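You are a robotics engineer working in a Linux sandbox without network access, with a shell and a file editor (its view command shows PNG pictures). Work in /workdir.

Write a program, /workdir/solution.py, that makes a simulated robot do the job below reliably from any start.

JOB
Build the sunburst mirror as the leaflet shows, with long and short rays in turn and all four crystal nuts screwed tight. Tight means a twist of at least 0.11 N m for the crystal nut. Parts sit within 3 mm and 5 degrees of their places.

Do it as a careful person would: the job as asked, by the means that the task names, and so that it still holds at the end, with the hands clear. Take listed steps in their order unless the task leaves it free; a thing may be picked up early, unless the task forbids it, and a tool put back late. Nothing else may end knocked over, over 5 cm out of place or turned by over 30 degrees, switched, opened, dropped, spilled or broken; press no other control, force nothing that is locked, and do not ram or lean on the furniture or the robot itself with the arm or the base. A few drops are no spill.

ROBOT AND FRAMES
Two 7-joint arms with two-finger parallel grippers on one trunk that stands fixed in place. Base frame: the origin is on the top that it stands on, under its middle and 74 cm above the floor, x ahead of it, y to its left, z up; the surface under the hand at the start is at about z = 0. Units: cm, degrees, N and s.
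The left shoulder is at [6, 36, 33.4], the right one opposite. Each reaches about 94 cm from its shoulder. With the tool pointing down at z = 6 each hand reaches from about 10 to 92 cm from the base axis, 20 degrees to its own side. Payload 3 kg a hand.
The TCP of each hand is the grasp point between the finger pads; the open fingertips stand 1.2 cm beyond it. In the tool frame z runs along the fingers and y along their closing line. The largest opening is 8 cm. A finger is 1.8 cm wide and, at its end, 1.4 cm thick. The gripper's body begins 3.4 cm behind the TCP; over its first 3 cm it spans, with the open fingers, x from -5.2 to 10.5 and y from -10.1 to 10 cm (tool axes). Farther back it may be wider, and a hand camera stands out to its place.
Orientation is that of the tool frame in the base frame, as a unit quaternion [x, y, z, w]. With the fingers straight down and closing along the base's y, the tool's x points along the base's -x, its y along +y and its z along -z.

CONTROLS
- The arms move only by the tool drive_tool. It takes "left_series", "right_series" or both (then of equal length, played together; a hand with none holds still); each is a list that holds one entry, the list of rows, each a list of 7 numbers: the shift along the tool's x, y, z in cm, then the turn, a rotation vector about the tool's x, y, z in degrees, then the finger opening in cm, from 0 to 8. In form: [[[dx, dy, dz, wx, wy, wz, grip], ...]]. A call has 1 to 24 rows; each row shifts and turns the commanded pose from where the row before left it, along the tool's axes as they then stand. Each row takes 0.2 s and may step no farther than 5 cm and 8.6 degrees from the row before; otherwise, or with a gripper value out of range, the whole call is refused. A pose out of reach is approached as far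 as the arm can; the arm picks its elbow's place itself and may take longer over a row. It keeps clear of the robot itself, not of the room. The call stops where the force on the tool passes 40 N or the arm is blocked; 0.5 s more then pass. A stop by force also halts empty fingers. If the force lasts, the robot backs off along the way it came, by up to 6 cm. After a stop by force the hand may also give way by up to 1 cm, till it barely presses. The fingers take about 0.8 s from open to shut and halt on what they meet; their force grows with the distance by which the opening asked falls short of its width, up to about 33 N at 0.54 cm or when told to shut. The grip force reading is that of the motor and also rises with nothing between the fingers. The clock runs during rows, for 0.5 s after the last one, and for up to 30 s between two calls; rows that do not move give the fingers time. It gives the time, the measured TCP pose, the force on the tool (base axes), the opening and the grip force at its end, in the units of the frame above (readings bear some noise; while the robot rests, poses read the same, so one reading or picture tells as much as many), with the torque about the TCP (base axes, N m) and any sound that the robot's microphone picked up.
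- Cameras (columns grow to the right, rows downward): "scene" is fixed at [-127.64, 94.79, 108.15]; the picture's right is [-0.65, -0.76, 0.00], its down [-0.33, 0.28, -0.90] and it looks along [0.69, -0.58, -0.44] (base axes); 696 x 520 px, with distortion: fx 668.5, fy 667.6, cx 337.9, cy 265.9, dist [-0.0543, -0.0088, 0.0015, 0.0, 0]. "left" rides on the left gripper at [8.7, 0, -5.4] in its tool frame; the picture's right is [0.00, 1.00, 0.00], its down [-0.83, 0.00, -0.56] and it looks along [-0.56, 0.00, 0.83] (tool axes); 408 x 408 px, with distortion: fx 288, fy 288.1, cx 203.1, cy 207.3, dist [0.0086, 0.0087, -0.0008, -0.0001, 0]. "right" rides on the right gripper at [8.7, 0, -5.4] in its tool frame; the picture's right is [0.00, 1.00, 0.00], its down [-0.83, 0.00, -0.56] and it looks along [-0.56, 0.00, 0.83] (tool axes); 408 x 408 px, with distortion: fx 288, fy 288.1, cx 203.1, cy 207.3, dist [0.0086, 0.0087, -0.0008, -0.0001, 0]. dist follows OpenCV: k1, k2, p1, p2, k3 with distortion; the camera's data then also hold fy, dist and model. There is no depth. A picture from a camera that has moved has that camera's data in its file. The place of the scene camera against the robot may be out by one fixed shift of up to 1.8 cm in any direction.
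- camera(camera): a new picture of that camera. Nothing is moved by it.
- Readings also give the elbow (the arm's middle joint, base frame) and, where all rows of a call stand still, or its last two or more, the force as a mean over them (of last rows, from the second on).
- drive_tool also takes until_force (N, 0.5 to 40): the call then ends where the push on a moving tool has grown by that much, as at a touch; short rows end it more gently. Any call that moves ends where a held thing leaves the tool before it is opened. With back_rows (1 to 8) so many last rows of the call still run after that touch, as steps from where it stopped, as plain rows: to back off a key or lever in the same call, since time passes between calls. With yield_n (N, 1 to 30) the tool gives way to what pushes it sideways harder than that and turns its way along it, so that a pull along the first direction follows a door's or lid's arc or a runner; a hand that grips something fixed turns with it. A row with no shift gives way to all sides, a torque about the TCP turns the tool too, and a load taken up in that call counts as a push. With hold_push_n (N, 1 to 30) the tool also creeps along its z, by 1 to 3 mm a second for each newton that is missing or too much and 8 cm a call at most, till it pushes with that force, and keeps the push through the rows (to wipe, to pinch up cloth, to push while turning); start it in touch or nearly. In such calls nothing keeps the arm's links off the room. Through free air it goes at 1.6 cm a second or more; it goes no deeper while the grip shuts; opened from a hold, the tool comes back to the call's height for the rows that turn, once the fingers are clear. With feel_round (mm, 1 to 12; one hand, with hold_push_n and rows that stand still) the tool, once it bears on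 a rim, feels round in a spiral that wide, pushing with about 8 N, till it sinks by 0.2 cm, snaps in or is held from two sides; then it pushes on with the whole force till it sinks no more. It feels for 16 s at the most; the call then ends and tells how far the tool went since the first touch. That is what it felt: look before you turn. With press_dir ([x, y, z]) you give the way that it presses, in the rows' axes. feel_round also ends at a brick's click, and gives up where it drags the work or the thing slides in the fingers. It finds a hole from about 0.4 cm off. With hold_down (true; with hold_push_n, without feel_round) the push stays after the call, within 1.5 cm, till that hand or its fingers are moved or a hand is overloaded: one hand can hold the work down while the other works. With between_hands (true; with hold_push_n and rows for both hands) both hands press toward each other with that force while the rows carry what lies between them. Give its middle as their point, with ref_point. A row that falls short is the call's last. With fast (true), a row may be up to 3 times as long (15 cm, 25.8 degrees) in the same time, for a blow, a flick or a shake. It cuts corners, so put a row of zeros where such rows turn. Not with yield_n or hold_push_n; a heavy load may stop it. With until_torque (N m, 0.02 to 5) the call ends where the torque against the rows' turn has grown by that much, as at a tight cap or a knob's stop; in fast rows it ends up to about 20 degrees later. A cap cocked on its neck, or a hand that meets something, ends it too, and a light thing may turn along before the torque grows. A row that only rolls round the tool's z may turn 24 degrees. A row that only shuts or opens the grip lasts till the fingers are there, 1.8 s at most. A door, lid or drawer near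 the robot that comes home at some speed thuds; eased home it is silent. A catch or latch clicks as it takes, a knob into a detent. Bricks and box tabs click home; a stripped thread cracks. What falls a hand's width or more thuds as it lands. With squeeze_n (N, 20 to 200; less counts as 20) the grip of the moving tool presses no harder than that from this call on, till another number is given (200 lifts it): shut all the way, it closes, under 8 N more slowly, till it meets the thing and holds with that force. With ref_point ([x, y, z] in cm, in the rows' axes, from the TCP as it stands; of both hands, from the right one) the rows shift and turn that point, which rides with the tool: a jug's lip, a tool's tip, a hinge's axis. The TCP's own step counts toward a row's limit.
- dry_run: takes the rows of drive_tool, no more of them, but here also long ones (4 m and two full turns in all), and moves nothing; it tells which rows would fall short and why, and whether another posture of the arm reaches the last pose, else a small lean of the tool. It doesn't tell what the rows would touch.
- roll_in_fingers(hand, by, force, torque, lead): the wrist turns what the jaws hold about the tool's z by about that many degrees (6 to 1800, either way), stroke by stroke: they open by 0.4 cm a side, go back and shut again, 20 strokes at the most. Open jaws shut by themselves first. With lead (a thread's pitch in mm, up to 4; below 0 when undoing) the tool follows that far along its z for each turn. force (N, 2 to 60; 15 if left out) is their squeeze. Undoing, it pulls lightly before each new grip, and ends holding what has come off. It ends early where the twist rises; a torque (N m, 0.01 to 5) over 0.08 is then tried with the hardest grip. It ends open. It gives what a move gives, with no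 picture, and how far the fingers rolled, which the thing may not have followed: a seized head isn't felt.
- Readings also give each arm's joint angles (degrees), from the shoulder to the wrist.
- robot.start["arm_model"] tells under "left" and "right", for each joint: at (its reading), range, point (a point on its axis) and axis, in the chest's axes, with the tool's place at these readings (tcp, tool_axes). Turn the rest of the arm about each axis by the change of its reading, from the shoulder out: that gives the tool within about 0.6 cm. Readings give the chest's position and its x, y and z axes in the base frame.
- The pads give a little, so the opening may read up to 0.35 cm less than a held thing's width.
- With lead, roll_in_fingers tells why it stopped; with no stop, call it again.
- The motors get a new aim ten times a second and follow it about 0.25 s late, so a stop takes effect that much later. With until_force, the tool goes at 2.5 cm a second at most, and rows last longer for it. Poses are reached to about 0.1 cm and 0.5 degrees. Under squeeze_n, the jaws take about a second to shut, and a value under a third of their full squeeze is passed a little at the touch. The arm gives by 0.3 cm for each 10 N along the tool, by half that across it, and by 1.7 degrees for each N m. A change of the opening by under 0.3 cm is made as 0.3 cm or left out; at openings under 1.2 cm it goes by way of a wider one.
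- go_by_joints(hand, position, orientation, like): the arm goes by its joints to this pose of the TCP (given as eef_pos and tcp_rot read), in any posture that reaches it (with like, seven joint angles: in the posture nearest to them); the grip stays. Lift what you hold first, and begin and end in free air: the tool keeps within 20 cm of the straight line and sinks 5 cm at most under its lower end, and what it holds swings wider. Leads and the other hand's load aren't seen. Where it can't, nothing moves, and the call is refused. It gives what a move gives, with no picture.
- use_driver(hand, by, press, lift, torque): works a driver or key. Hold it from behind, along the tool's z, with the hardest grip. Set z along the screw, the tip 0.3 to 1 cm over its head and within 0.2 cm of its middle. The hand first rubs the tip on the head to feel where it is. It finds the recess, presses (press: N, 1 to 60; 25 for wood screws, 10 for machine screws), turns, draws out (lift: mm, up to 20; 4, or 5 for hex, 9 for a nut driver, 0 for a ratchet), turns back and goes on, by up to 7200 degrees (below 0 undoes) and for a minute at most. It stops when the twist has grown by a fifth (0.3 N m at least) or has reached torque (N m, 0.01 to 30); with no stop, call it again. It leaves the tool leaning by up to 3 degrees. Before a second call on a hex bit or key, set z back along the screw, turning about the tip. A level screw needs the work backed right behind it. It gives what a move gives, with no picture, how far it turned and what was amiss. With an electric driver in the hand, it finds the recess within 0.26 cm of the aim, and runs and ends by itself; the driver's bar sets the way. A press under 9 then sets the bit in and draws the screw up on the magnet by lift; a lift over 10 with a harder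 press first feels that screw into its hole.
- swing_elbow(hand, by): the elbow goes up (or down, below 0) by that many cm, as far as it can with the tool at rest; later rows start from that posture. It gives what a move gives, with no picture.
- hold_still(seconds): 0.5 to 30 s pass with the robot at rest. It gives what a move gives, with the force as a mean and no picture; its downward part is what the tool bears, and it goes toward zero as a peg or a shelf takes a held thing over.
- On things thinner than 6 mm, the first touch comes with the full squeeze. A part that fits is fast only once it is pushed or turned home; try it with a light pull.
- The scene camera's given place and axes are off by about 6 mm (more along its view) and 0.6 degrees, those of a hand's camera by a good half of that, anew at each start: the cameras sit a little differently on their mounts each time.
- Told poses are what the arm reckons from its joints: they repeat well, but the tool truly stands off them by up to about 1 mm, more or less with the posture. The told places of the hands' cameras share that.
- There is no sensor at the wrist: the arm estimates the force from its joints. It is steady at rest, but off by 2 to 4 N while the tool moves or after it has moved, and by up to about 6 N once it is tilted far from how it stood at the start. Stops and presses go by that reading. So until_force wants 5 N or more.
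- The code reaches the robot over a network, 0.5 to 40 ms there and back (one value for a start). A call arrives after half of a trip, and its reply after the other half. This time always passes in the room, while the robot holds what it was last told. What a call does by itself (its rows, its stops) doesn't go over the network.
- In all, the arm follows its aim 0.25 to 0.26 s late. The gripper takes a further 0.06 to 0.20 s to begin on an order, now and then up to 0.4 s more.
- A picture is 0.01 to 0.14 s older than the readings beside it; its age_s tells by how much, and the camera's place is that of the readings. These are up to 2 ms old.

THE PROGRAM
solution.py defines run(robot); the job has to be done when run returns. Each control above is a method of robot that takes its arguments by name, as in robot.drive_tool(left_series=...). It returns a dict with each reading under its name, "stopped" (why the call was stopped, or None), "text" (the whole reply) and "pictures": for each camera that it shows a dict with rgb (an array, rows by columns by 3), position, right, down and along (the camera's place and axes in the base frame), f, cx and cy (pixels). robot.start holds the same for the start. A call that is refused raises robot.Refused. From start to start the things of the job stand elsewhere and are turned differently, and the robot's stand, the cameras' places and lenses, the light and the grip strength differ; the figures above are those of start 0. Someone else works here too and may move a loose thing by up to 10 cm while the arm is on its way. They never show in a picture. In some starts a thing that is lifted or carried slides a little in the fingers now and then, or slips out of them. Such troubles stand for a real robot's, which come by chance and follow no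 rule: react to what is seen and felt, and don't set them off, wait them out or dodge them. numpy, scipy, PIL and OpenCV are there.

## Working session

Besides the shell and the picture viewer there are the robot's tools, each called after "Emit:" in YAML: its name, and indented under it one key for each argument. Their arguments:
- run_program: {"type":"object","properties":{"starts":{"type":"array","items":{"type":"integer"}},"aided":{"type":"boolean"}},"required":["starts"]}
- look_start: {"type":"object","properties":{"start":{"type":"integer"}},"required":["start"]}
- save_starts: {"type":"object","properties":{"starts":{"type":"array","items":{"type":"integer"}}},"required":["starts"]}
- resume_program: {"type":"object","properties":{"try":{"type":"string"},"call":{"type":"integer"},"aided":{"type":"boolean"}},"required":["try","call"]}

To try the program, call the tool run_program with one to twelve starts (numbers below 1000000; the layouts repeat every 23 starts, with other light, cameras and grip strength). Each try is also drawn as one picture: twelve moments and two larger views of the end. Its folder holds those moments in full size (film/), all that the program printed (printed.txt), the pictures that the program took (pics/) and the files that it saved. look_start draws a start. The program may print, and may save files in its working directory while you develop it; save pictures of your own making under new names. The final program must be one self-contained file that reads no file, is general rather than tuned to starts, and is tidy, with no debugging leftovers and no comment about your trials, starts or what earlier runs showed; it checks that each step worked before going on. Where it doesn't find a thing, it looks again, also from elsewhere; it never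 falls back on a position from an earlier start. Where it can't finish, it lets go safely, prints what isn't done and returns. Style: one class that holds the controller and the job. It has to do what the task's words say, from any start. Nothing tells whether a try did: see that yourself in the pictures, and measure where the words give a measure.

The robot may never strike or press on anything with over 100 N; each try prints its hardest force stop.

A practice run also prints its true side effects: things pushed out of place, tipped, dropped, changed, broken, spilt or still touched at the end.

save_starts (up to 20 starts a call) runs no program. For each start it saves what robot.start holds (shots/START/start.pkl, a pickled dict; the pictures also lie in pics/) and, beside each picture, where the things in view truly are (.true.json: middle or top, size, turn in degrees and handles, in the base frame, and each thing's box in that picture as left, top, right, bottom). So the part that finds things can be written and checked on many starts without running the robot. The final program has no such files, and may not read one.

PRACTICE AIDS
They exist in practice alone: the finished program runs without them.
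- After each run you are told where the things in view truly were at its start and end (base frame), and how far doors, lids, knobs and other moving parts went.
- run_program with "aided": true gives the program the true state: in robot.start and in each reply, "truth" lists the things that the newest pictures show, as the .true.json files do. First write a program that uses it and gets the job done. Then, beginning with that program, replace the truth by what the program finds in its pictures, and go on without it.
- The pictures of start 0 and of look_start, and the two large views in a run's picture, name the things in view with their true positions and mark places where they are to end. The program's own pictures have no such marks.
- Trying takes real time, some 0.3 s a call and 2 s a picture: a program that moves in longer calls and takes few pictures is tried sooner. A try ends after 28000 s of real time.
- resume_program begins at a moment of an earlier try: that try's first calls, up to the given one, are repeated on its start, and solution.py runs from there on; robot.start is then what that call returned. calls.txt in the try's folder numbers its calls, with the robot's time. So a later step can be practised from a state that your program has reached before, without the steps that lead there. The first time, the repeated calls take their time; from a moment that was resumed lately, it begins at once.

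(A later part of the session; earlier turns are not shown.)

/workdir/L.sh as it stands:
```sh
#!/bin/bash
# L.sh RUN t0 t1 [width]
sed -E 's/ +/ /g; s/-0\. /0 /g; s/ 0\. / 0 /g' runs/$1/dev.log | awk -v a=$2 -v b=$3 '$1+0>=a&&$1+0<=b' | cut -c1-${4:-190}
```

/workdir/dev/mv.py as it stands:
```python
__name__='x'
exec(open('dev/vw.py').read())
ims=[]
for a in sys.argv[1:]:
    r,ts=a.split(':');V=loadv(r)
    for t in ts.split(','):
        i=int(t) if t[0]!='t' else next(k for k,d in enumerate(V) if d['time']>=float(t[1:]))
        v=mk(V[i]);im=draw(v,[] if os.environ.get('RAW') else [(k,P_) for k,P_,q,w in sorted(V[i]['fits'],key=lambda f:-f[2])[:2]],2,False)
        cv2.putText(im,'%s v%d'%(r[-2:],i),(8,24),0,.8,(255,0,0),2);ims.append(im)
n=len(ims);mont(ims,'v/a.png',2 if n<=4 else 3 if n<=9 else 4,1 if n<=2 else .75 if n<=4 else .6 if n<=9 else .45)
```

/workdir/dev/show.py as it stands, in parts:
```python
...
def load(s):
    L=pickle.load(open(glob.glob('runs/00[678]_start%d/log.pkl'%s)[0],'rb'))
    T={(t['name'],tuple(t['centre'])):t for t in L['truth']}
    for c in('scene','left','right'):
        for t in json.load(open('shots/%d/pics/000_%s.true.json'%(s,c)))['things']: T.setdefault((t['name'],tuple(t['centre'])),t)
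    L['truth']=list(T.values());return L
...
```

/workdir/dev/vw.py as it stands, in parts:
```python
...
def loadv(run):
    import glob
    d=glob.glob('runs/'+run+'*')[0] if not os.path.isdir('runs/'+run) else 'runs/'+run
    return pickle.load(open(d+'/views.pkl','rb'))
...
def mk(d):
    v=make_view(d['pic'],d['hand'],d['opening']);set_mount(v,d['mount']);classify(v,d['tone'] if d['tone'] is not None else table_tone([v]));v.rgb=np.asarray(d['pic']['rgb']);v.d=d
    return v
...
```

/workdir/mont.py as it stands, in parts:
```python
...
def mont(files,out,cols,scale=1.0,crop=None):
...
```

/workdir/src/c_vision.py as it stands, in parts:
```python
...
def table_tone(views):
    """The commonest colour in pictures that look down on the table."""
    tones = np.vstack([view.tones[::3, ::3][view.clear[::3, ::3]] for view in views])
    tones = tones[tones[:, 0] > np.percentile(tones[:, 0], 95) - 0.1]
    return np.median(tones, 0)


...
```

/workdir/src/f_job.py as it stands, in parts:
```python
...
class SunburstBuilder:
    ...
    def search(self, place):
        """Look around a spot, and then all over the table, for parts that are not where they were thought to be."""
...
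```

```bash
cd /workdir && f(){ ./L.sh $1 $2 $3 330 | grep -v 'look\|recognise\|measure_held' | sed 's/(the readings are from after the stop)//; s/the force on the tool//; s/stopped in row//; s/(\(right\|left\) hand)://' | cut -c1-$4; }; f 017_start46 578 600 175 | head -32; f 017_start59 700 740 175 | head -32
```

```text
 578.8 .371 drive 3 (37.05,0.97,3.31 y13.2 t0.4) w1.30 F [4.5, 1.8, -0.4] T -0.03 q [ 28 22 137 60] 
 578.8 line_up (-4.69,-2.71,0.59 y-150.0 t0.0) 1.55 0.12
 578.8 fit short ray q0.85 n40 d [-0.02 -0.02 0.01 0 0.26 -0.13] (34.12,0.27,2.14 y13.5 t0.2) 
 578.8 fit disc q1.00 n70 d [ 0.02 0.02 0.01 -0.01 -0.02 0.04] (28.82,-1.00,0.01 y163.5 t0.0) 
 578.8 sink (-4.59,-2.65,0.59 y-150.0 t0.0)
 581.3 .373 drive 12 (36.92,0.92,2.29 y13.2 t0.4) w1.30 F [2.1, 1.8, 0.6] T -0.05 q [ 29 20 137 61]  9   changed by as much as was asked; the commanded pose now lies on the ro
 598.2 .374 drive 5 (36.73,0.50,2.21 y11.7 t1.3) w1.30 F [3.6, 5.7, 2.4] T -0.01 q [ 28 17 138 63] | the right tool went since the first touch: [-0.21, -0.43, -0.07]
 598.2 <sink False cpu0
 599.1 .375 drive 2 (36.94,0.77,3.04 y13.4 t0.3) w1.30 F [3.1, 1.0, -2.5] T -0.08 q [ 28 20 138 59] 
 599.1 line_up (-4.69,-2.71,0.59 y-150.0 t0.0) 1.55 0.12
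 599.1 fit short ray q0.83 n42 d [-0.05 -0.01 -0.01 -0.02 -0.14 -0.34] (33.96,0.04,1.87 y13.4 t0.3) 
 599.1 fit short ray q0.83 n42 d [-0.03 -0.01 -0.03 -0.02 -0.11 -0.34] (33.98,0.04,1.85 y13.4 t0.3) 
 599.1 fit short ray q0.81 n42 d [-0.09 -0.03 -0.02 -0.95 3.37 -0.3 ] (33.93,0.01,1.86 y13.5 t3.7) 
 599.1 fit short ray q0.28 n36 d [ 0.07 -0.01 0 -0.12 0.08 0 ] (34.46,0.16,1.88 y13.8 t0.3) 
 599.1 fit short ray q0.51 n43 d [ 0.02 -0.01 -0.02 0.07 2.21 -0.32] (33.64,-0.04,1.86 y13.5 t2.5) 
 599.1 fit disc q0.88 n59 d [ 0.16 0.21 0.01 0 -0.01 1.08] (28.61,-1.16,0.01 y164.6 t0.0) 
 700.4 .475 drive 7 (21.47,17.79,2.02 y74.2 t0.2) w1.40 F [0.9, 0.4, 0.4] T -0.01 q [ 40 31 120 28] 
 701.7 .476 drive 2 (21.47,17.79,2.01 y74.2 t0.2) w0.39 F [1.1, 0.2, 0.5] T 0.02 q [ 40 31 120 28] 
 702.9 .477 drive 3 (21.45,17.74,4.24 y74.2 t0.1) w0.39 F [1.1, -0.8, -0.8] T -0.23 q [ 38 33 122 26] 
 702.9 put_in
 704.0 .478 swing (21.45,17.73,4.24 y73.7 t0.2) w0.35 F [0.7, -0.9, 0.9] T -0.16 q [ 33 17 123 14] | right hand out of reach, approached as far as the arm can: row 1 stops so 
 706.6 .479 drive 10 (42.49,-9.49,6.54 y27.9 t0.3) w0.31 F [0.7, 0.7, 0.2] T -0.08 q [ 17 6 146 13] 
 706.6 line_up (0.00,0.00,2.23 y-90.0 t0.0) 2.2500000000000004 0.4
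 706.6 fit bezel q0.85 n97 d [ 0.16 -0.09 0 -0.14 0.51 0.32] (39.37,-3.27,4.49 y58.2 t0.8) 
 706.6 fit bezel q0.85 n97 d [ 0.16 -0.09 0 -0.13 0.52 0.32] (39.37,-3.27,4.50 y58.2 t0.8) 
 706.6 fit bezel q0.85 n97 d [ 0.14 -0.08 0.01 -0.15 0.58 0.37] (39.36,-3.28,4.51 y58.2 t0.8) 
 706.6 fit bezel q0.84 n97 d [-0.11 0.1 -0.06 -0.32 0.29 0.08] (39.42,-3.22,4.43 y58.0 t0.7) 
 706.6 fit bezel q0.72 n98 d [-0.01 -0.19 0.1 -2.23 -1. -0.55] (39.01,-3.65,4.59 y57.3 t2.4) 
 706.6 fit disc q0.85 n110 d [ 0.02 -0.01 0.03 0 0. 0.12] (39.11,-3.37,0.03 y147.8 t0.0) 
 706.6 fit disc q0.30 n105 d [ 0.02 -0.16 0 -0.01 0.01 0 ] (38.85,-3.03,-0.00 y147.7 t0.0) 
 706.6 fit disc q0.42 n150 d [-0.14 0.2 -0.03 -0.01 0 0.34] (38.78,-3.82,-0.03 y148.0 t0.0) 
 706.6 fit disc q0.82 n111 d [ 0.22 -0.35 0.03 0.01 0.01 0.15] (39.11,-3.37,0.03 y147.8 t0.0) 
 706.6 fit disc q0.31 n131 d [ 0.17 0.16 -0.02 -0.01 0 0.8 ] (39.23,-3.64,-0.02 y148.5 t0.0) 
 706.6 fit disc q0.85 n110 d [ 0.21 0.32 0.02 0 0.01 0.06] (39.12,-3.36,0.02 y147.7 t0.0) 
 706.6 fit disc q0.85 n110 d [-0.18 0.33 0.02 0 0. 0.13] (39.11,-3.36,0.02 y147.8 t0.0) 
 708.6 .481 drive 2 (42.21,-9.63,5.97 y27.4 t0.6) w0.31 F [1.8, 1.0, 1.7] T -0.1 q [ 17 6 147 13] 
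 708.6 line_up (0.00,0.00,2.23 y-90.0 t0.0) 1.7000000000000004 0.12
 708.6 fit bezel q0.88 n96 d [-0.04 -0.01 -0.01 -0.11 0.07 -0.13] (39.14,-3.40,3.98 y57.6 t0.2) 
 708.6 fit disc q0.86 n96 d [-0.02 0.01 0.02 0 0.01 -0.03] (39.12,-3.38,0.02 y147.8 t0.0) 
 708.6 sink (0.00,0.00,2.23 y-90.0 t0.0)
 710.7 .483 drive 13 (42.33,-9.56,5.43 y27.5 t0.8) w0.31 F [0.3, -0.5, 1.5] T -0.12 q [ 18 6 146 13]  7   changed by as much as was asked; the commanded pose now lies on the r
 727.6 .484 drive 5 (42.09,-9.85,5.28 y26.1 t1.0) w0.31 F [3.1, 0.9, 6.5] T 0.1 q [ 18 6 147 14] | the right tool went since the first touch: [-0.11, -0.22, -0.13] stops so fa
 727.6 <sink False cpu0
 728.5 .485 drive 2 (42.10,-9.66,5.68 y28.0 t0.5) w0.31 F [0.0, -0.6, -0.2] T 0.09 q [ 18 7 147 12] 
 728.5 line_up (0.00,0.00,2.23 y-90.0 t0.0) 1.7000000000000004 0.12
 728.5 fit bezel q0.89 n96 d [ 0.16 0 0.01 0.49 -0.11 -0.17] (39.04,-3.33,3.71 y58.0 t0.5) 
 728.5 fit disc q0.87 n94 d [ 0.03 -0.02 0.02 0 0. 0 ] (39.11,-3.35,0.02 y147.8 t0.0) 
 728.5 sink (0.00,0.00,2.23 y-90.0 t0.0)
```

```bash
cd /workdir && cat sinks.py; python sinks.py $(cd runs; ls -d 017_*) | cut -c1-260 | head -60
```

```text
import sys,re,glob
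for r in sys.argv[1:]:
    L=[re.sub(' +',' ',l.strip()) for l in open(f'runs/{r}/dev.log')];out=[];v=None;k=None
    for i,l in enumerate(L):
        if ' look v' in l: v=l.split()[-1]
        if ' add ' in l: k=l.split()[2][0]
        if re.match(r'[\d.]+ sink ',l):
            v0=v;m=re.search(r'\(([-\d.]+),([-\d.]+),([-\d.]+) y([-\d.]+) t([-\d.]+)',L[i+1])
            res=next(x for x in L[i:] if '<sink' in x)
            out.append(k if 'True' in res else '[%s %s z%s t%d]'%(k,v0,m[3],float(m[5])))
    print(r,''.join(out))Traceback (most recent call last):
  File "/workdir/sinks.py", line 9, in <module>
    res=next(x for x in L[i:] if '<sink' in x)
StopIteration
```

```bash
cd /workdir && cat > sinks.py <<'E'
import sys,re,glob
for r in sorted(glob.glob('runs/%s*'%sys.argv[1])):
    L=[re.sub(' +',' ',l.strip()) for l in open(f'{r}/dev.log')];out=[];v=None;k=None;held=None
    for i,l in enumerate(L):
        if ' look v' in l: v=l.split()[-1]
        if ' add ' in l: k=l.split()[2][0]
        if re.match(r'[\d.]+ sink ',l):
            m=re.search(r'\(([-\d.]+),([-\d.]+),([-\d.]+) y([-\d.]+) t([-\d.]+)',L[i+1])
            felt='drive 5' in L[i+2];bad=any('<sink False' in x for x in L[i+1:i+7])
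            out.append(k+('' if k!='n' else m[3]+' ') if not(felt or bad) else '[%s%s %s z%s t%d]'%(k,'!' if bad else '~',v,m[3],float(m[5])))
    print(r[-2:],''.join(out))
E
python sinks.py 017; export OMP_NUM_THREADS=1 OPENBLAS_NUM_THREADS=1
```

```text
25 llllllsssss[s~ v104 z3.06 t11]mbn5.91 n6.19 [n~ v132 z6.27 t0]n5.98 
35 lllll
38 llllllsssss[s~ v112 z2.99 t11]mbn5.95 n5.96 n5.91 [n~ v144 z6.18 t0]
39 lll[l~ v62 z2.69 t0]l
40 lll[l! v66 z3.36 t34][l! v68 z2.84 t34][l! v69 z2.78 t34]
43 llllllss[s! v92 z2.22 t0]s
44 [l~ v41 z2.24 t0]l[l! v54 z2.55 t11]llllssss[s~ v117 z2.85 t0]smbn5.98 
46 lllllls[s! v88 z2.29 t0][s! v90 z2.91 t0][s! v91 z2.91 t0]ssss[s~ v124 z2.95 t0]mbn5.89 n5.97 [n~ v151 z6.10 t0][n~ v156 z6.17 t0]
49 
51 llllllssssssm[b! v118 z4.21 t0]bn5.95 n5.86 n5.90 [n~ v144 z6.22 t0]
55 llllllssssssmbn5.92 n5.97 [n~ v147 z6.18 t0][n~ v152 z6.19 t0]
59 llllllssssssm[b! v122 z5.43 t0][b! v123 z5.40 t0][b! v124 z5.39 t0]bn5.84 n5.89 [n~ v146 z6.27 t0][n~ v153 z6.25 t0]
```

```bash
cd /workdir && cat > /tmp/s.py <<'E'
import sys,re,glob,numpy as np
np.set_printoptions(precision=2,suppress=True)
H=lambda l:[float(x) for x in re.search(r'\(([-\d.]+),([-\d.]+),([-\d.]+) y([-\d.]+) t([-\d.]+)',l).groups()]
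for r in sorted(glob.glob('runs/017*')):
    L=[re.sub(' +',' ',l.strip()) for l in open(f'{r}/dev.log')];k=None
    for i,l in enumerate(L):
        if ' look v' in l: v=l.split()[-1];fits=[]
        if ' fit ' in l and 'fits' in dir(): fits.append(l)
        if re.match(r'[\d.]+ \.\d+ ',l): last=l
        if ' add ' in l: k=l.split()[2][0]
        if re.match(r'[\d.]+ sink ',l) and (k=='n' or 'drive 5' in L[i+2]):
            a=H(L[i+1]);felt='drive 5' in L[i+2];b=H(L[i+2]) if felt else a;h=H(last);y=np.radians(a[3]);R=np.array([[np.cos(y),np.sin(y)],[-np.sin(y),np.cos(y)]])
            d=max((f for f in fits if 'fit disc' in f),key=lambda f:float(re.search(r'q([\d.]+)',f)[1]));D=H(d.split(']')[1])
            n=max((f for f in fits if 'fit disc' not in f),key=lambda f:float(re.search(r'q([\d.]+)',f)[1]));N=H(n.split(']')[1])
            print(r[-2:],k,v,'yaw%4d'%a[3],'z',a[2],b[2],'down',R@(np.array(a[:2])-h[:2]),'felt',R@(np.array(b[:2])-a[:2]) if felt else '-','centre',R@(np.array(D[:2])-a[:2]),re.search(r'q[\d.]+ n\d+',d)[0],'dz',D[2],'held',R@(np.array(N[:2])-h[:2]),'%.2f'%(N[2]-h[2]))
E
python /tmp/s.py
```

```text
25 s v104 yaw-152 z 3.06 2.8 down [-0.15 -0.02] felt [-0.02 -0.14] centre [-8.46 -0.17] q0.97 n98 dz 0.0 held [-3.15 -0.03] -2.21
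25 n v122 yaw   4 z 5.91 5.91 down [0.06 0.06] felt - centre [-2.09 -5.32] q0.76 n106 dz -0.02 held [0.03 0.02] -2.87
25 n v127 yaw  96 z 6.19 6.19 down [ 0.11 -0.04] felt - centre [-2.2  -5.23] q0.78 n100 dz 0.02 held [0.01 0.03] -2.93
25 n v132 yaw -83 z 6.27 5.95 down [-0.13  0.08] felt [0.19 0.01] centre [-2.11 -5.22] q0.89 n105 dz 0.04 held [0.   0.04] -2.86
25 n v140 yaw-173 z 5.98 5.98 down [0.01 0.04] felt - centre [-2.2  -5.23] q0.67 n82 dz -0.05 held [0.01 0.06] -2.89
38 s v112 yaw-131 z 2.99 2.79 down [-0.25 -0.02] felt [ 0.06 -0.15] centre [-8.32 -0.09] q0.97 n95 dz -0.02 held [-3.06 -0.14] -2.20
38 n v129 yaw 115 z 5.95 5.95 down [-0.02  0.07] felt - centre [-2.16 -5.33] q0.74 n120 dz 0.01 held [ 0.02 -0.02] -2.91
38 n v134 yaw  26 z 5.96 5.96 down [ 0.01 -0.  ] felt - centre [-2.14 -5.25] q0.89 n103 dz -0.03 held [0.01 0.  ] -2.92
38 n v139 yaw -63 z 5.91 5.91 down [ 0.08 -0.05] felt - centre [-2.24 -5.25] q0.90 n108 dz -0.03 held [-0.02 -0.01] -2.83
38 n v144 yaw 161 z 6.18 5.85 down [-0.02 -0.03] felt [0.06 0.07] centre [ 2.22 -5.25] q0.90 n98 dz -0.02 held [0. 0.] -2.86
39 l v62 yaw  64 z 2.69 2.18 down [-0.26 -0.06] felt [-0.03 -0.  ] centre [-8.25  0.05] q0.96 n82 dz 0.01 held [-2.98 -0.  ] -1.55
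40 l v66 yaw-154 z 3.36 2.82 down [-0.18  0.1 ] felt [ 0.2  -0.28] centre [-8.16 -0.09] q0.97 n214 dz -0.02 held [-2.91  0.03] -1.96
40 l v68 yaw-153 z 2.84 2.78 down [-0.04  0.01] felt [ 0.   -0.11] centre [-8.32  0.04] q0.96 n215 dz -0.03 held [-3.    0.04] -1.98
40 l v69 yaw-154 z 2.78 2.79 down [-0.12 -0.05] felt [ 0.03 -0.12] centre [-8.39  0.05] q0.95 n214 dz -0.02 held [-3.04  0.02] -2.01
43 s v92 yaw -32 z 2.22 2.23 down [-0.25  0.09] felt [ 0.03 -0.07] centre [-8.33 -0.01] q0.99 n77 dz -0.01 held [-3.08  0.01] -1.51
44 l v41 yaw -43 z 2.24 2.16 down [0.02 0.1 ] felt [-0.22  0.13] centre [-8.4   0.04] q1.00 n104 dz 0.04 held [-3.    0.07] -1.32
44 l v54 yaw  17 z 2.55 2.46 down [-0.13  0.04] felt [-0.21  0.32] centre [-8.34  0.09] q0.98 n126 dz 0.02 held [-3.06  0.02] -1.71
44 s v117 yaw  47 z 2.85 2.75 down [-0.09 -0.15] felt [-0.2   0.42] centre [-8.37  0.1 ] q0.99 n76 dz 0.01 held [-3.01  0.04] -2.05
44 n v173 yaw -79 z 5.98 5.98 down [0.08 0.03] felt - centre [ 2.15 -5.23] q0.88 n106 dz 0.03 held [-0.1   0.02] -2.85
46 s v88 yaw  13 z 2.29 2.21 down [-0.14 -0.02] felt [-0.28 -0.37] centre [-8.32 -0.02] q1.00 n70 dz 0.01 held [-3.01 -0.01] -1.17
46 s v90 yaw  14 z 2.91 2.25 down [ 0.01 -0.02] felt [-0.16 -0.24] centre [-8.52 -0.02] q0.81 n74 dz 0.0 held [-3.08 -0.03] -1.18
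46 s v91 yaw  15 z 2.91 2.25 down [0.08 0.17] felt [-0.19 -0.32] centre [-8.5  -0.02] q0.85 n68 dz 0.02 held [-3.02  0.01] -1.17
46 s v124 yaw-107 z 2.95 2.09 down [-0.16  0.17] felt [ 0.3  -0.24] centre [-8.42 -0.04] q1.00 n72 dz 0.01 held [-3.11  0.02] -1.45
46 n v141 yaw 109 z 5.89 5.89 down [-0.11 -0.06] felt - centre [-2.18 -5.3 ] q0.83 n111 dz -0.01 held [-0.07 -0.04] -2.87
46 n v146 yaw  20 z 5.97 5.97 down [ 0.02 -0.05] felt - centre [-2.26 -5.26] q0.73 n111 dz -0.02 held [0.01 0.01] -2.89
46 n v151 yaw -70 z 6.1 5.83 down [0.01 0.1 ] felt [ 0.13 -0.07] centre [-2.11 -5.34] q0.82 n103 dz -0.02 held [0.05 0.01] -2.81
46 n v156 yaw-160 z 6.17 5.91 down [-0.07 -0.04] felt [0.08 0.09] centre [-2.19 -5.27] q0.81 n94 dz 0.01 held [-0.04 -0.03] -2.89
51 n v127 yaw  36 z 5.95 5.95 down [-0.01 -0.09] felt - centre [ 2.24 -5.21] q0.83 n108 dz 0.0 held [ 0.05 -0.02] -2.92
51 n v132 yaw  -8 z 5.86 5.86 down [0.05 0.02] felt - centre [-2.15 -5.29] q0.88 n102 dz -0.02 held [ 0.   -0.02] -2.81
51 n v137 yaw -98 z 5.9 5.9 down [0.12 0.05] felt - centre [-2.37 -5.25] q0.85 n105 dz -0.03 held [-0.14 -0.  ] -2.89
51 n v144 yaw 170 z 6.22 5.97 down [ 0.04 -0.03] felt [0.09 0.13] centre [-2.12 -5.23] q0.89 n80 dz 0.01 held [ 0.02 -0.01] -2.93
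55 n v136 yaw  68 z 5.92 5.92 down [-0.03  0.05] felt - centre [-5.28 -2.17] q0.81 n79 dz -0.01 held [-0.01  0.02] -2.89
55 n v141 yaw 113 z 5.97 5.97 down [0.04 0.07] felt - centre [-2.09 -5.36] q0.77 n99 dz 0.07 held [ 0.07 -0.05] -2.89
55 n v147 yaw-156 z 6.18 5.9 down [0.01 0.02] felt [0.05 0.04] centre [-2.06 -5.33] q0.83 n83 dz 0.06 held [ 0.02 -0.03] -2.86
55 n v152 yaw -66 z 6.19 5.95 down [0.06 0.04] felt [ 0.16 -0.1 ] centre [-2.15 -5.28] q0.88 n93 dz -0.02 held [0.06 0.03] -2.92
59 b v122 yaw  27 z 5.43 5.28 down [0.14 0.01] felt [-0.35 -0.15] centre [0.01 6.96] q0.86 n96 dz 0.02 held [0.15 6.94] -1.99
59 b v123 yaw  28 z 5.4 5.31 down [ 0.08 -0.02] felt [0.24 0.12] centre [0.24 7.  ] q0.87 n94 dz 0.02 held [0.27 7.03] -1.97
59 b v124 yaw  27 z 5.39 5.25 down [ 0.08 -0.07] felt [-0.26 -0.08] centre [0.22 7.01] q0.85 n93 dz 0.02 held [0.31 7.  ] -2.09
59 n v135 yaw   4 z 5.84 5.84 down [-0.04  0.12] felt - centre [-2.08 -5.31] q0.88 n107 dz 0.01 held [0.06 0.02] -2.74
59 n v141 yaw  95 z 5.89 5.89 down [-0.    0.06] felt - centre [-2.18 -5.32] q0.86 n85 dz 0.01 held [ 0.01 -0.01] -2.82
59 n v146 yaw -84 z 6.27 6.01 down [ 0.01 -0.06] felt [ 0.1  -0.03] centre [-2.1  -5.23] q0.94 n98 dz -0.03 held [0.   0.02] -2.95
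59 n v153 yaw-174 z 6.25 5.98 down [-0.08 -0.09] felt [0.02 0.08] centre [-2.2  -5.14] q0.86 n92 dz -0.03 held [-0.1   0.05] -2.86
```

```bash
cd /workdir && export OMP_NUM_THREADS=1 OPENBLAS_NUM_THREADS=1; f(){ ./L.sh $1 $2 $3 330 | grep -v 'recognise\|measure_held' | sed 's/(the readings are from after the stop)//; s/the force on the tool//; s/stopped in row//; s/(\(right\|left\) hand)://' | cut -c1-$4; }; f 017_start46 566 578.7 135 | head -22; f 017_start43 541 555 150 | tail -22;  python dev/mv.py 017_start46:87,88,89,90 017_start59:122,123 017_start43:92,93,94
```

```text
 567.3 .363 drive 8 (30.33,-62.20,7.50 y-86.4 t0.2) w2.38 F [2.7, 1.9, -1.0] T -0.02 q [ 5 -3 163 38] 
 567.3 look v86
 567.3 fit short ray q0.96 n75 d [ 0.01 0.04 0 0 0 -0.39] (30.17,-59.02,0.00 y-85.9 t0.0) 
 567.3 fit short ray q0.96 n75 d [ 0.01 0 0 0 0. -0.01] (30.17,-59.02,-0.00 y-85.9 t0.0) 
 567.3 fit short ray q0.67 n75 d [-0.04 0.11 0 0 0. 0.44] (30.18,-59.14,-0.00 y-85.9 t0.0) 
 567.3 fit short ray q0.96 n75 d [-0.04 0 0 0 0. 0.02] (30.17,-59.02,-0.00 y-85.9 t0.0) 
 568.4 .365 drive 2 (30.45,-62.06,3.67 y-85.9 t0.1) w2.38 F [1.3, 2.1, 0.8] T 0.08 q [ 14 -1 161 36] 
 570.3 .366 drive 7 (30.37,-62.04,1.53 y-85.8 t0.1) w2.38 F [2.4, 1.5, -2.0] T -0.01 q [ 19 0 160 36] 
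 571.6 .367 drive 2 (30.37,-62.04,1.53 y-85.8 t0.1) w1.30 F [2.3, 1.4, -1.9] T -0.01 q [ 19 0 160 36] 
 572.8 .368 drive 3 (30.36,-62.04,3.74 y-86.4 t0.0) w1.30 F [0.9, 0.8, -2.5] T -0.14 q [ 14 -2 162 36] 
 572.8 put_in
 577.5 .369 drive 20 (39.12,1.45,3.78 y13.8 t0.3) w1.30 F [3.3, -0.9, -0.9] T 0.03 q [ 29 23 134 56] 
 577.5 line_up (-6.75,-3.90,0.59 y-150.0 t0.0) 1.8100000000000005 0.4
 577.5 look v87
 577.5 fit short ray q0.51 n43 d [ 0.32 0.02 0.02 0.01 0.76 -0.12] (36.49,0.82,2.26 y13.7 t0.9) 
 577.5 fit short ray q0.93 n40 d [0.02 0.01 0.37 0.08 0.23 0.46] (36.20,0.74,2.62 y14.2 t0.4) 
 577.5 fit disc q1.00 n75 d [ 0.01 -0.03 0 0.01 -0.03 -0.14] (28.84,-0.98,-0.00 y163.5 t0.0) 
 541.0 fit short ray q0.87 n45 d [ 0.06 0.03 0 -0.03 -0.2 0.14] (47.68,61.23,2.12 y-32.4 t0.7) 
 541.0 fit disc q0.99 n77 d [ 0.04 -0.01 -0.01 0.04 -0.01 0.2 ] (43.07,64.23,-0.01 y57.7 t0.0) 
 541.0 sink (-0.00,-5.30,0.59 y-90.0 t0.0)
 544.1 .358 drive 13 (50.12,59.79,2.22 y-32.3 t0.9) w1.32 F [-1.2, 0.6, 2.9] T 0.22 q [ 28 1 134 -58]  12   changed by as much as was asked; the comma
 548.4 .359 drive 5 (50.11,59.71,2.23 y-32.2 t0.9) w1.32 F [-0.8, -0.4, 1.7] T 0.07 q [ 28 0 135 -57]  5  it sank and bears again, or is held from two
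 548.4 <sink False cpu0
 549.3 .360 drive 2 (50.28,59.69,3.57 y-32.6 t0.6) w1.32 F [-0.1, -0.6, -1.0] T 0.08 q [ 26 1 135 -58] 
 549.3 line_up (-0.00,-5.42,0.59 y-90.0 t0.0) 1.55 0.12
 549.3 look v93
 549.3 fit short ray q0.80 n45 d [-0.01 0.01 -0.02 -0.03 0.16 -0.08] (47.67,61.36,2.07 y-32.5 t0.2) 
 549.3 fit short ray q0.98 n46 d [ 0.02 0.01 -0.06 0.01 -0.14 -0.16] (47.69,61.35,2.03 y-32.5 t0.1) 
 549.3 fit disc q1.00 n73 d [-0.08 0.05 -0.02 0.04 -0.01 -0.21] (42.99,64.18,-0.02 y57.5 t0.0) 
 550.4 .362 drive 2 (50.11,59.66,3.68 y-32.6 t0.6) w1.32 F [0.8, 0.2, -1.0] T -0.03 q [ 26 1 135 -58] 
 550.4 look v94
 550.4 fit short ray q1.00 n46 d [ 0.02 -0.02 0 -0.01 -0.03 0.03] (47.53,61.29,2.13 y-32.5 t0.2) 
 550.4 fit disc q1.00 n78 d [0 0.01 -0.01 0.04 -0.01 0.02] (42.98,64.19,-0.01 y57.5 t0.0) 
 550.4 sink (-0.00,-5.30,0.59 y-90.0 t0.0)
 553.3 .364 drive 12 (50.06,59.65,2.21 y-32.2 t1.1) w1.32 F [-1.1, 1.1, 1.1] T 0.16 q [ 28 0 135 -57]  11   changed by as much as was asked; the comma
 553.3 look v95
 553.3 fit short ray q0.95 n40 d [ 0.12 -0.05 0.01 0 -0.03 -0.06] (47.53,61.24,0.58 y-32.5 t0.0) 
 553.3 <sink True cpu0
 554.5 .366 drive 2 (50.05,59.64,2.21 y-32.2 t1.1) w2.40 F [-0.8, 0.6, 0.7] T 0.17 q [ 28 0 135 -57] 
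```

View /workdir/v/a.png

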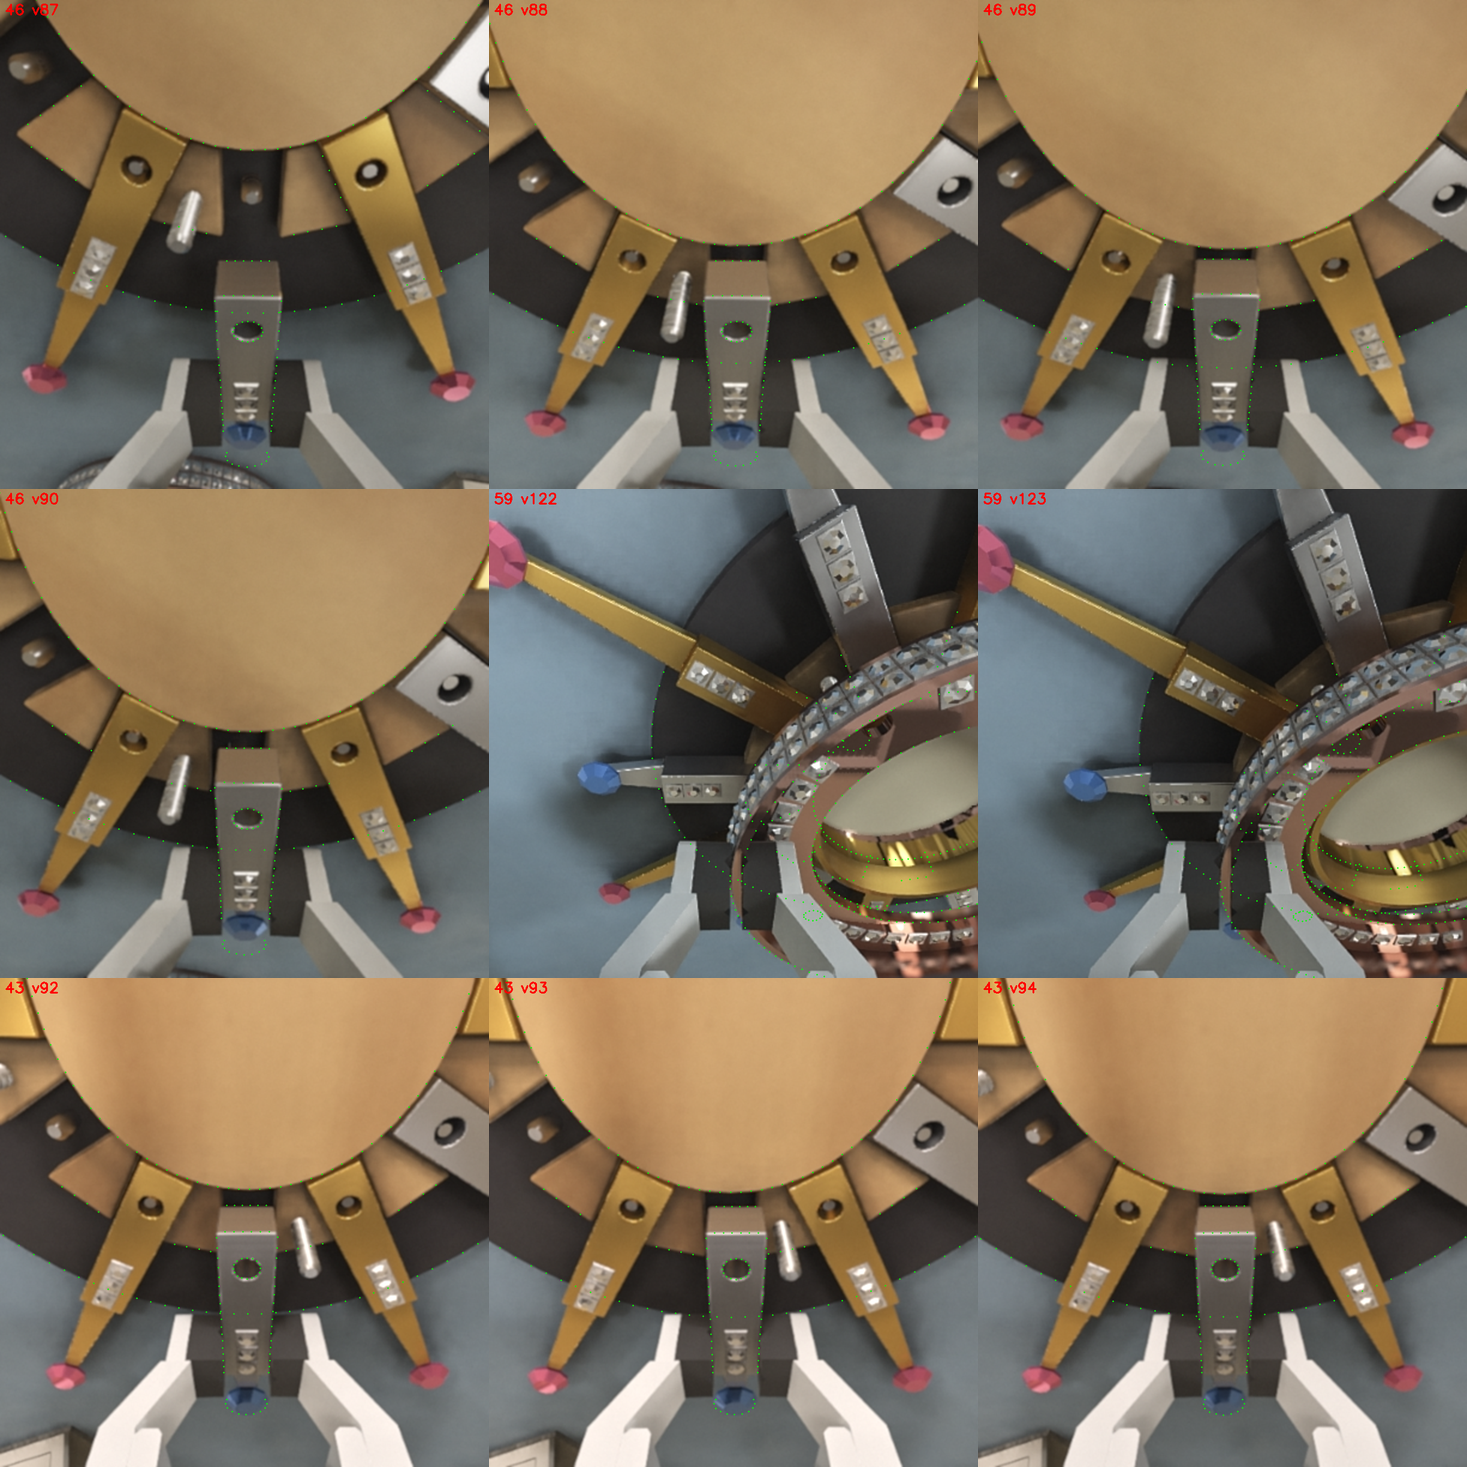

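Emit:
save_starts:
  starts: [100,101,102,103,104,105,106,107,108,109,110,111,112,113,114,115,116,117,118,119]

```text
shots/100: start.pkl, pics/000_scene.true.json, pics/000_right.true.json, pics/000_left.true.json
shots/101: start.pkl, pics/000_scene.true.json, pics/000_right.true.json, pics/000_left.true.json
shots/102: start.pkl, pics/000_scene.true.json, pics/000_right.true.json, pics/000_left.true.json
shots/103: start.pkl, pics/000_scene.true.json, pics/000_right.true.json, pics/000_left.true.json
shots/104: start.pkl, pics/000_scene.true.json, pics/000_right.true.json, pics/000_left.true.json
shots/105: start.pkl, pics/000_scene.true.json, pics/000_right.true.json, pics/000_left.true.json
shots/106: start.pkl, pics/000_scene.true.json, pics/000_right.true.json, pics/000_left.true.json
shots/107: start.pkl, pics/000_scene.true.json, pics/000_right.true.json, pics/000_left.true.json
shots/108: start.pkl, pics/000_scene.true.json, pics/000_right.true.json, pics/000_left.true.json
shots/109: start.pkl, pics/000_scene.true.json, pics/000_right.true.json, pics/000_left.true.json
shots/110: start.pkl, pics/000_scene.true.json, pics/000_right.true.json, pics/000_left.true.json
shots/111: start.pkl, pics/000_scene.true.json, pics/000_right.true.json, pics/000_left.true.json
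shots/112: start.pkl, pics/000_scene.true.json, pics/000_right.true.json, pics/000_left.true.json
shots/113: start.pkl, pics/000_scene.true.json, pics/000_right.true.json, pics/000_left.true.json
shots/114: start.pkl, pics/000_scene.true.json, pics/000_right.true.json, pics/000_left.true.json
shots/115: start.pkl, pics/000_scene.true.json, pics/000_right.true.json, pics/000_left.true.json
shots/116: start.pkl, pics/000_scene.true.json, pics/000_right.true.json, pics/000_left.true.json
shots/117: start.pkl, pics/000_scene.true.json, pics/000_right.true.json, pics/000_left.true.json
shots/118: start.pkl, pics/000_scene.true.json, pics/000_right.true.json, pics/000_left.true.json
shots/119: start.pkl, pics/000_scene.true.json, pics/000_right.true.json, pics/000_left.true.json
```

Emit:
save_starts:
  starts: [120,121,122,123,124,125,126,127,128,129,130,131,132,133,134,135,136,137,138,139]

```text
shots/120: start.pkl, pics/000_scene.true.json, pics/000_right.true.json, pics/000_left.true.json
shots/121: start.pkl, pics/000_scene.true.json, pics/000_right.true.json, pics/000_left.true.json
shots/122: start.pkl, pics/000_scene.true.json, pics/000_right.true.json, pics/000_left.true.json
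shots/123: start.pkl, pics/000_scene.true.json, pics/000_right.true.json, pics/000_left.true.json
shots/124: start.pkl, pics/000_scene.true.json, pics/000_right.true.json, pics/000_left.true.json
shots/125: start.pkl, pics/000_scene.true.json, pics/000_right.true.json, pics/000_left.true.json
shots/126: start.pkl, pics/000_scene.true.json, pics/000_right.true.json, pics/000_left.true.json
shots/127: start.pkl, pics/000_scene.true.json, pics/000_right.true.json, pics/000_left.true.json
shots/128: start.pkl, pics/000_scene.true.json, pics/000_right.true.json, pics/000_left.true.json
shots/129: start.pkl, pics/000_scene.true.json, pics/000_right.true.json, pics/000_left.true.json
shots/130: start.pkl, pics/000_scene.true.json, pics/000_right.true.json, pics/000_left.true.json
shots/131: start.pkl, pics/000_scene.true.json, pics/000_right.true.json, pics/000_left.true.json
shots/132: start.pkl, pics/000_scene.true.json, pics/000_right.true.json, pics/000_left.true.json
shots/133: start.pkl, pics/000_scene.true.json, pics/000_right.true.json, pics/000_left.true.json
shots/134: start.pkl, pics/000_scene.true.json, pics/000_right.true.json, pics/000_left.true.json
shots/135: start.pkl, pics/000_scene.true.json, pics/000_right.true.json, pics/000_left.true.json
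shots/136: start.pkl, pics/000_scene.true.json, pics/000_right.true.json, pics/000_left.true.json
shots/137: start.pkl, pics/000_scene.true.json, pics/000_right.true.json, pics/000_left.true.json
shots/138: start.pkl, pics/000_scene.true.json, pics/000_right.true.json, pics/000_left.true.json
shots/139: start.pkl, pics/000_scene.true.json, pics/000_right.true.json, pics/000_left.true.json
```

Emit:
save_starts:
  starts: [140,141,142,143,144,145,146,147,148,149,150,151,152,153,154,155,156,157,158,49]

```text
shots/140: start.pkl, pics/000_scene.true.json, pics/000_right.true.json, pics/000_left.true.json
shots/141: start.pkl, pics/000_scene.true.json, pics/000_right.true.json, pics/000_left.true.json
shots/142: start.pkl, pics/000_scene.true.json, pics/000_right.true.json, pics/000_left.true.json
shots/143: start.pkl, pics/000_scene.true.json, pics/000_right.true.json, pics/000_left.true.json
shots/144: start.pkl, pics/000_scene.true.json, pics/000_right.true.json, pics/000_left.true.json
shots/145: start.pkl, pics/000_scene.true.json, pics/000_right.true.json, pics/000_left.true.json
shots/146: start.pkl, pics/000_scene.true.json, pics/000_right.true.json, pics/000_left.true.json
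shots/147: start.pkl, pics/000_scene.true.json, pics/000_right.true.json, pics/000_left.true.json
shots/148: start.pkl, pics/000_scene.true.json, pics/000_right.true.json, pics/000_left.true.json
shots/149: start.pkl, pics/000_scene.true.json, pics/000_right.true.json, pics/000_left.true.json
shots/150: start.pkl, pics/000_scene.true.json, pics/000_right.true.json, pics/000_left.true.json
shots/151: start.pkl, pics/000_scene.true.json, pics/000_right.true.json, pics/000_left.true.json
shots/152: start.pkl, pics/000_scene.true.json, pics/000_right.true.json, pics/000_left.true.json
shots/153: start.pkl, pics/000_scene.true.json, pics/000_right.true.json, pics/000_left.true.json
shots/154: start.pkl, pics/000_scene.true.json, pics/000_right.true.json, pics/000_left.true.json
shots/155: start.pkl, pics/000_scene.true.json, pics/000_right.true.json, pics/000_left.true.json
shots/156: start.pkl, pics/000_scene.true.json, pics/000_right.true.json, pics/000_left.true.json
shots/157: start.pkl, pics/000_scene.true.json, pics/000_right.true.json, pics/000_left.true.json
shots/158: start.pkl, pics/000_scene.true.json, pics/000_right.true.json, pics/000_left.true.json
shots/49: start.pkl, pics/000_scene.true.json, pics/000_right.true.json, pics/000_left.true.json
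```

```bash
cd /workdir && export OMP_NUM_THREADS=1 OPENBLAS_NUM_THREADS=1; cat > /tmp/s.py <<'E'
__name__='x'
exec(open('dev/vw.py').read())
rows=[]
for f in glob.glob('shots/*/start.pkl'):
    s=int(f.split('/')[1]);d=pickle.load(open(f,'rb'));cam='left' if s%23 in(16,17,20,21) else 'right'
    for c in ('left','right'):
        im=np.asarray(d['pictures'][c]['rgb']);fing=np.median(im[350:385,20:50].reshape(-1,3),0)
        top=im[:280].reshape(-1,3)
        rows.append((np.percentile(top[:,2],60),s,c,c==cam,(top.min(1)>245).mean(),im))
rows.sort(key=lambda r:r[0])
W=[r for r in rows if r[3]]
print(len(W),[(r[1],int(r[0])) for r in W[:8]],[(r[1],int(r[0]),round(r[4],2)) for r in W[-14:]])
print(np.percentile([r[0] for r in rows],[0,5,25,50,75,90,95,100]))
ims=[]
for r in W[:4]+W[-12:]:
    im=r[5].copy();cv2.putText(im,'%d %s'%r[1:3],(8,24),0,.8,(255,0,0),2);ims.append(im)
mont(ims,'v/a.png',4,.75)
E
python /tmp/s.py
```

```text
83 [(1, 79), (3, 90), (116, 91), (111, 96), (102, 103), (118, 106), (7, 108), (112, 110)] [(125, 151, np.float64(0.0)), (154, 152, np.float64(0.0)), (19, 153, np.float64(0.0)), (115, 154, np.float64(0.0)), (143, 155, np.float64(0.0)), (136, 163, np.float64(0.0)), (120, 166, np.float64(0.01)), (140, 166, np.float64(0.0)), (131, 169, np.float64(0.0)), (153, 173, np.float64(0.0)), (9, 176, np.float64(0.0)), (113, 181, np.float64(0.0)), (16, 203, np.float64(0.01)), (49, 236, np.float64(0.18))]
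[ 76.    96.25 114.   125.5  142.   156.   166.75 236.  ]
```

View /workdir/v/a.png

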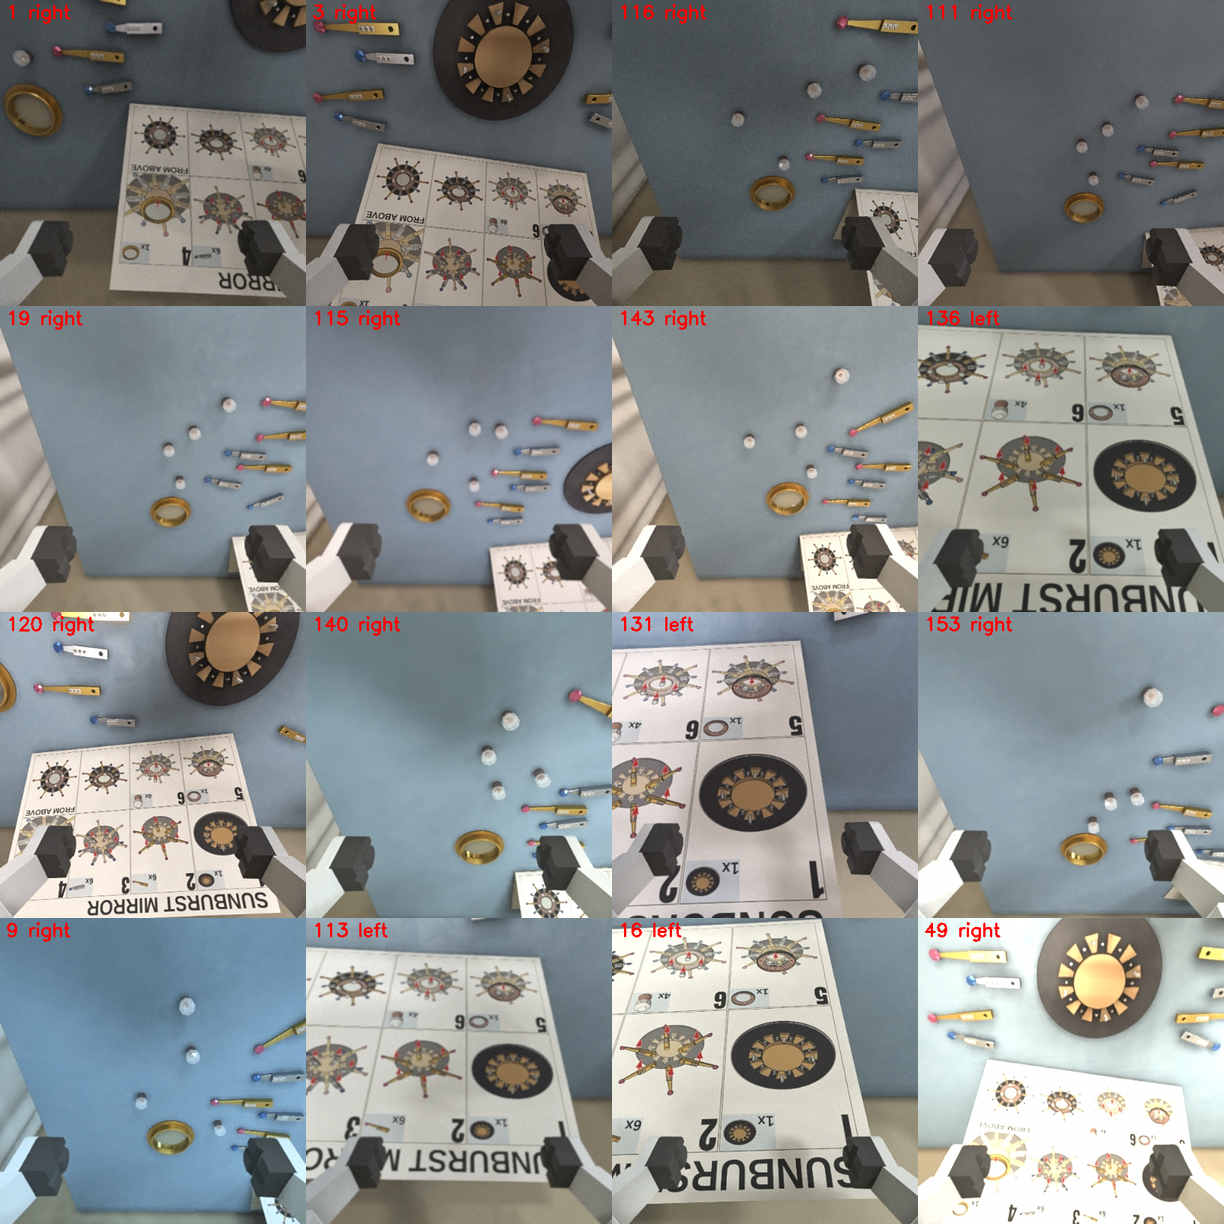

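```bash
cd /workdir && export OMP_NUM_THREADS=1 OPENBLAS_NUM_THREADS=1; cat > /tmp/s.py <<'E'
__name__='x'
exec(open('dev/vw.py').read())
for run,idx in (('017_start49',(5,6,7,9,12,15,16)),('017_start38',(3,4,5,6,7,12,13))):
    V=loadv(run);T=[]
    for i in idx:
        v=mk(V[i]);m=v.clear&(v.maps['bare']>.9) if '49' not in run else v.clear&(v.maps['bare']>.5)
        T.append(np.c_[cv2.blur(v.rgb.astype(np.float32),(5,5))[m],v.tones[m]])
    T=np.vstack(T);print(run)
    for lo in list(range(60,220,20))+list(range(220,256,6)):
        m=(T[:,0]>=lo)&(T[:,0]<lo+(20 if lo<220 else 6))
        if m.sum()>300: print(lo,m.sum(),np.median(T[m],0),np.percentile(T[m,3],[10,90]))
E
python /tmp/s.py
```

```text
017_start49
100 2252 [113.64 118.8  112.48  -0.     0.05   4.81] [-0.04  0.02]
120 11361 [135.44 142.96 136.     0.01   0.05   4.99] [-0.01  0.03]
140 40674 [150.92 160.56 154.68   0.02   0.05   5.1 ] [0.01 0.05]
160 68860 [170.76 182.24 176.96   0.04   0.05   5.23] [0.02 0.05]
180 94602 [190.92 203.64 198.96   0.04   0.04   5.34] [0.02 0.06]
200 149098 [211.48 225.6  221.16   0.04   0.04   5.44] [0.03 0.06]
220 59547 [223.16 237.56 233.16   0.04   0.04   5.49] [0.03 0.06]
226 67088 [229.04 243.6  239.04   0.04   0.04   5.51] [0.03 0.05]
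232 58197 [234.64 249.4  244.8    0.04   0.04   5.54] [0.03 0.05]
238 44655 [240.8  254.32 250.92   0.04   0.03   5.55] [0.02 0.05]
244 38958 [246.92 254.64 254.52   0.03   0.02   5.56] [0.01 0.04]
250 119787 [254.6  254.68 254.64   0.     0.     5.56] [-0.    0.01]
017_start38
60 19163 [73.92 78.8  76.52  0.04  0.04  4.41] [0.   0.06]
80 203331 [ 93.52 100.92  99.08   0.05   0.05   4.65] [0.03 0.07]
100 322946 [108.72 117.96 117.16   0.07   0.04   4.8 ] [0.05 0.09]
120 112836 [125.8  135.88 135.2    0.07   0.04   4.94] [0.05 0.09]
140 1805 [141.88 152.   150.96   0.06   0.04   5.05] [0.03 0.07]
```

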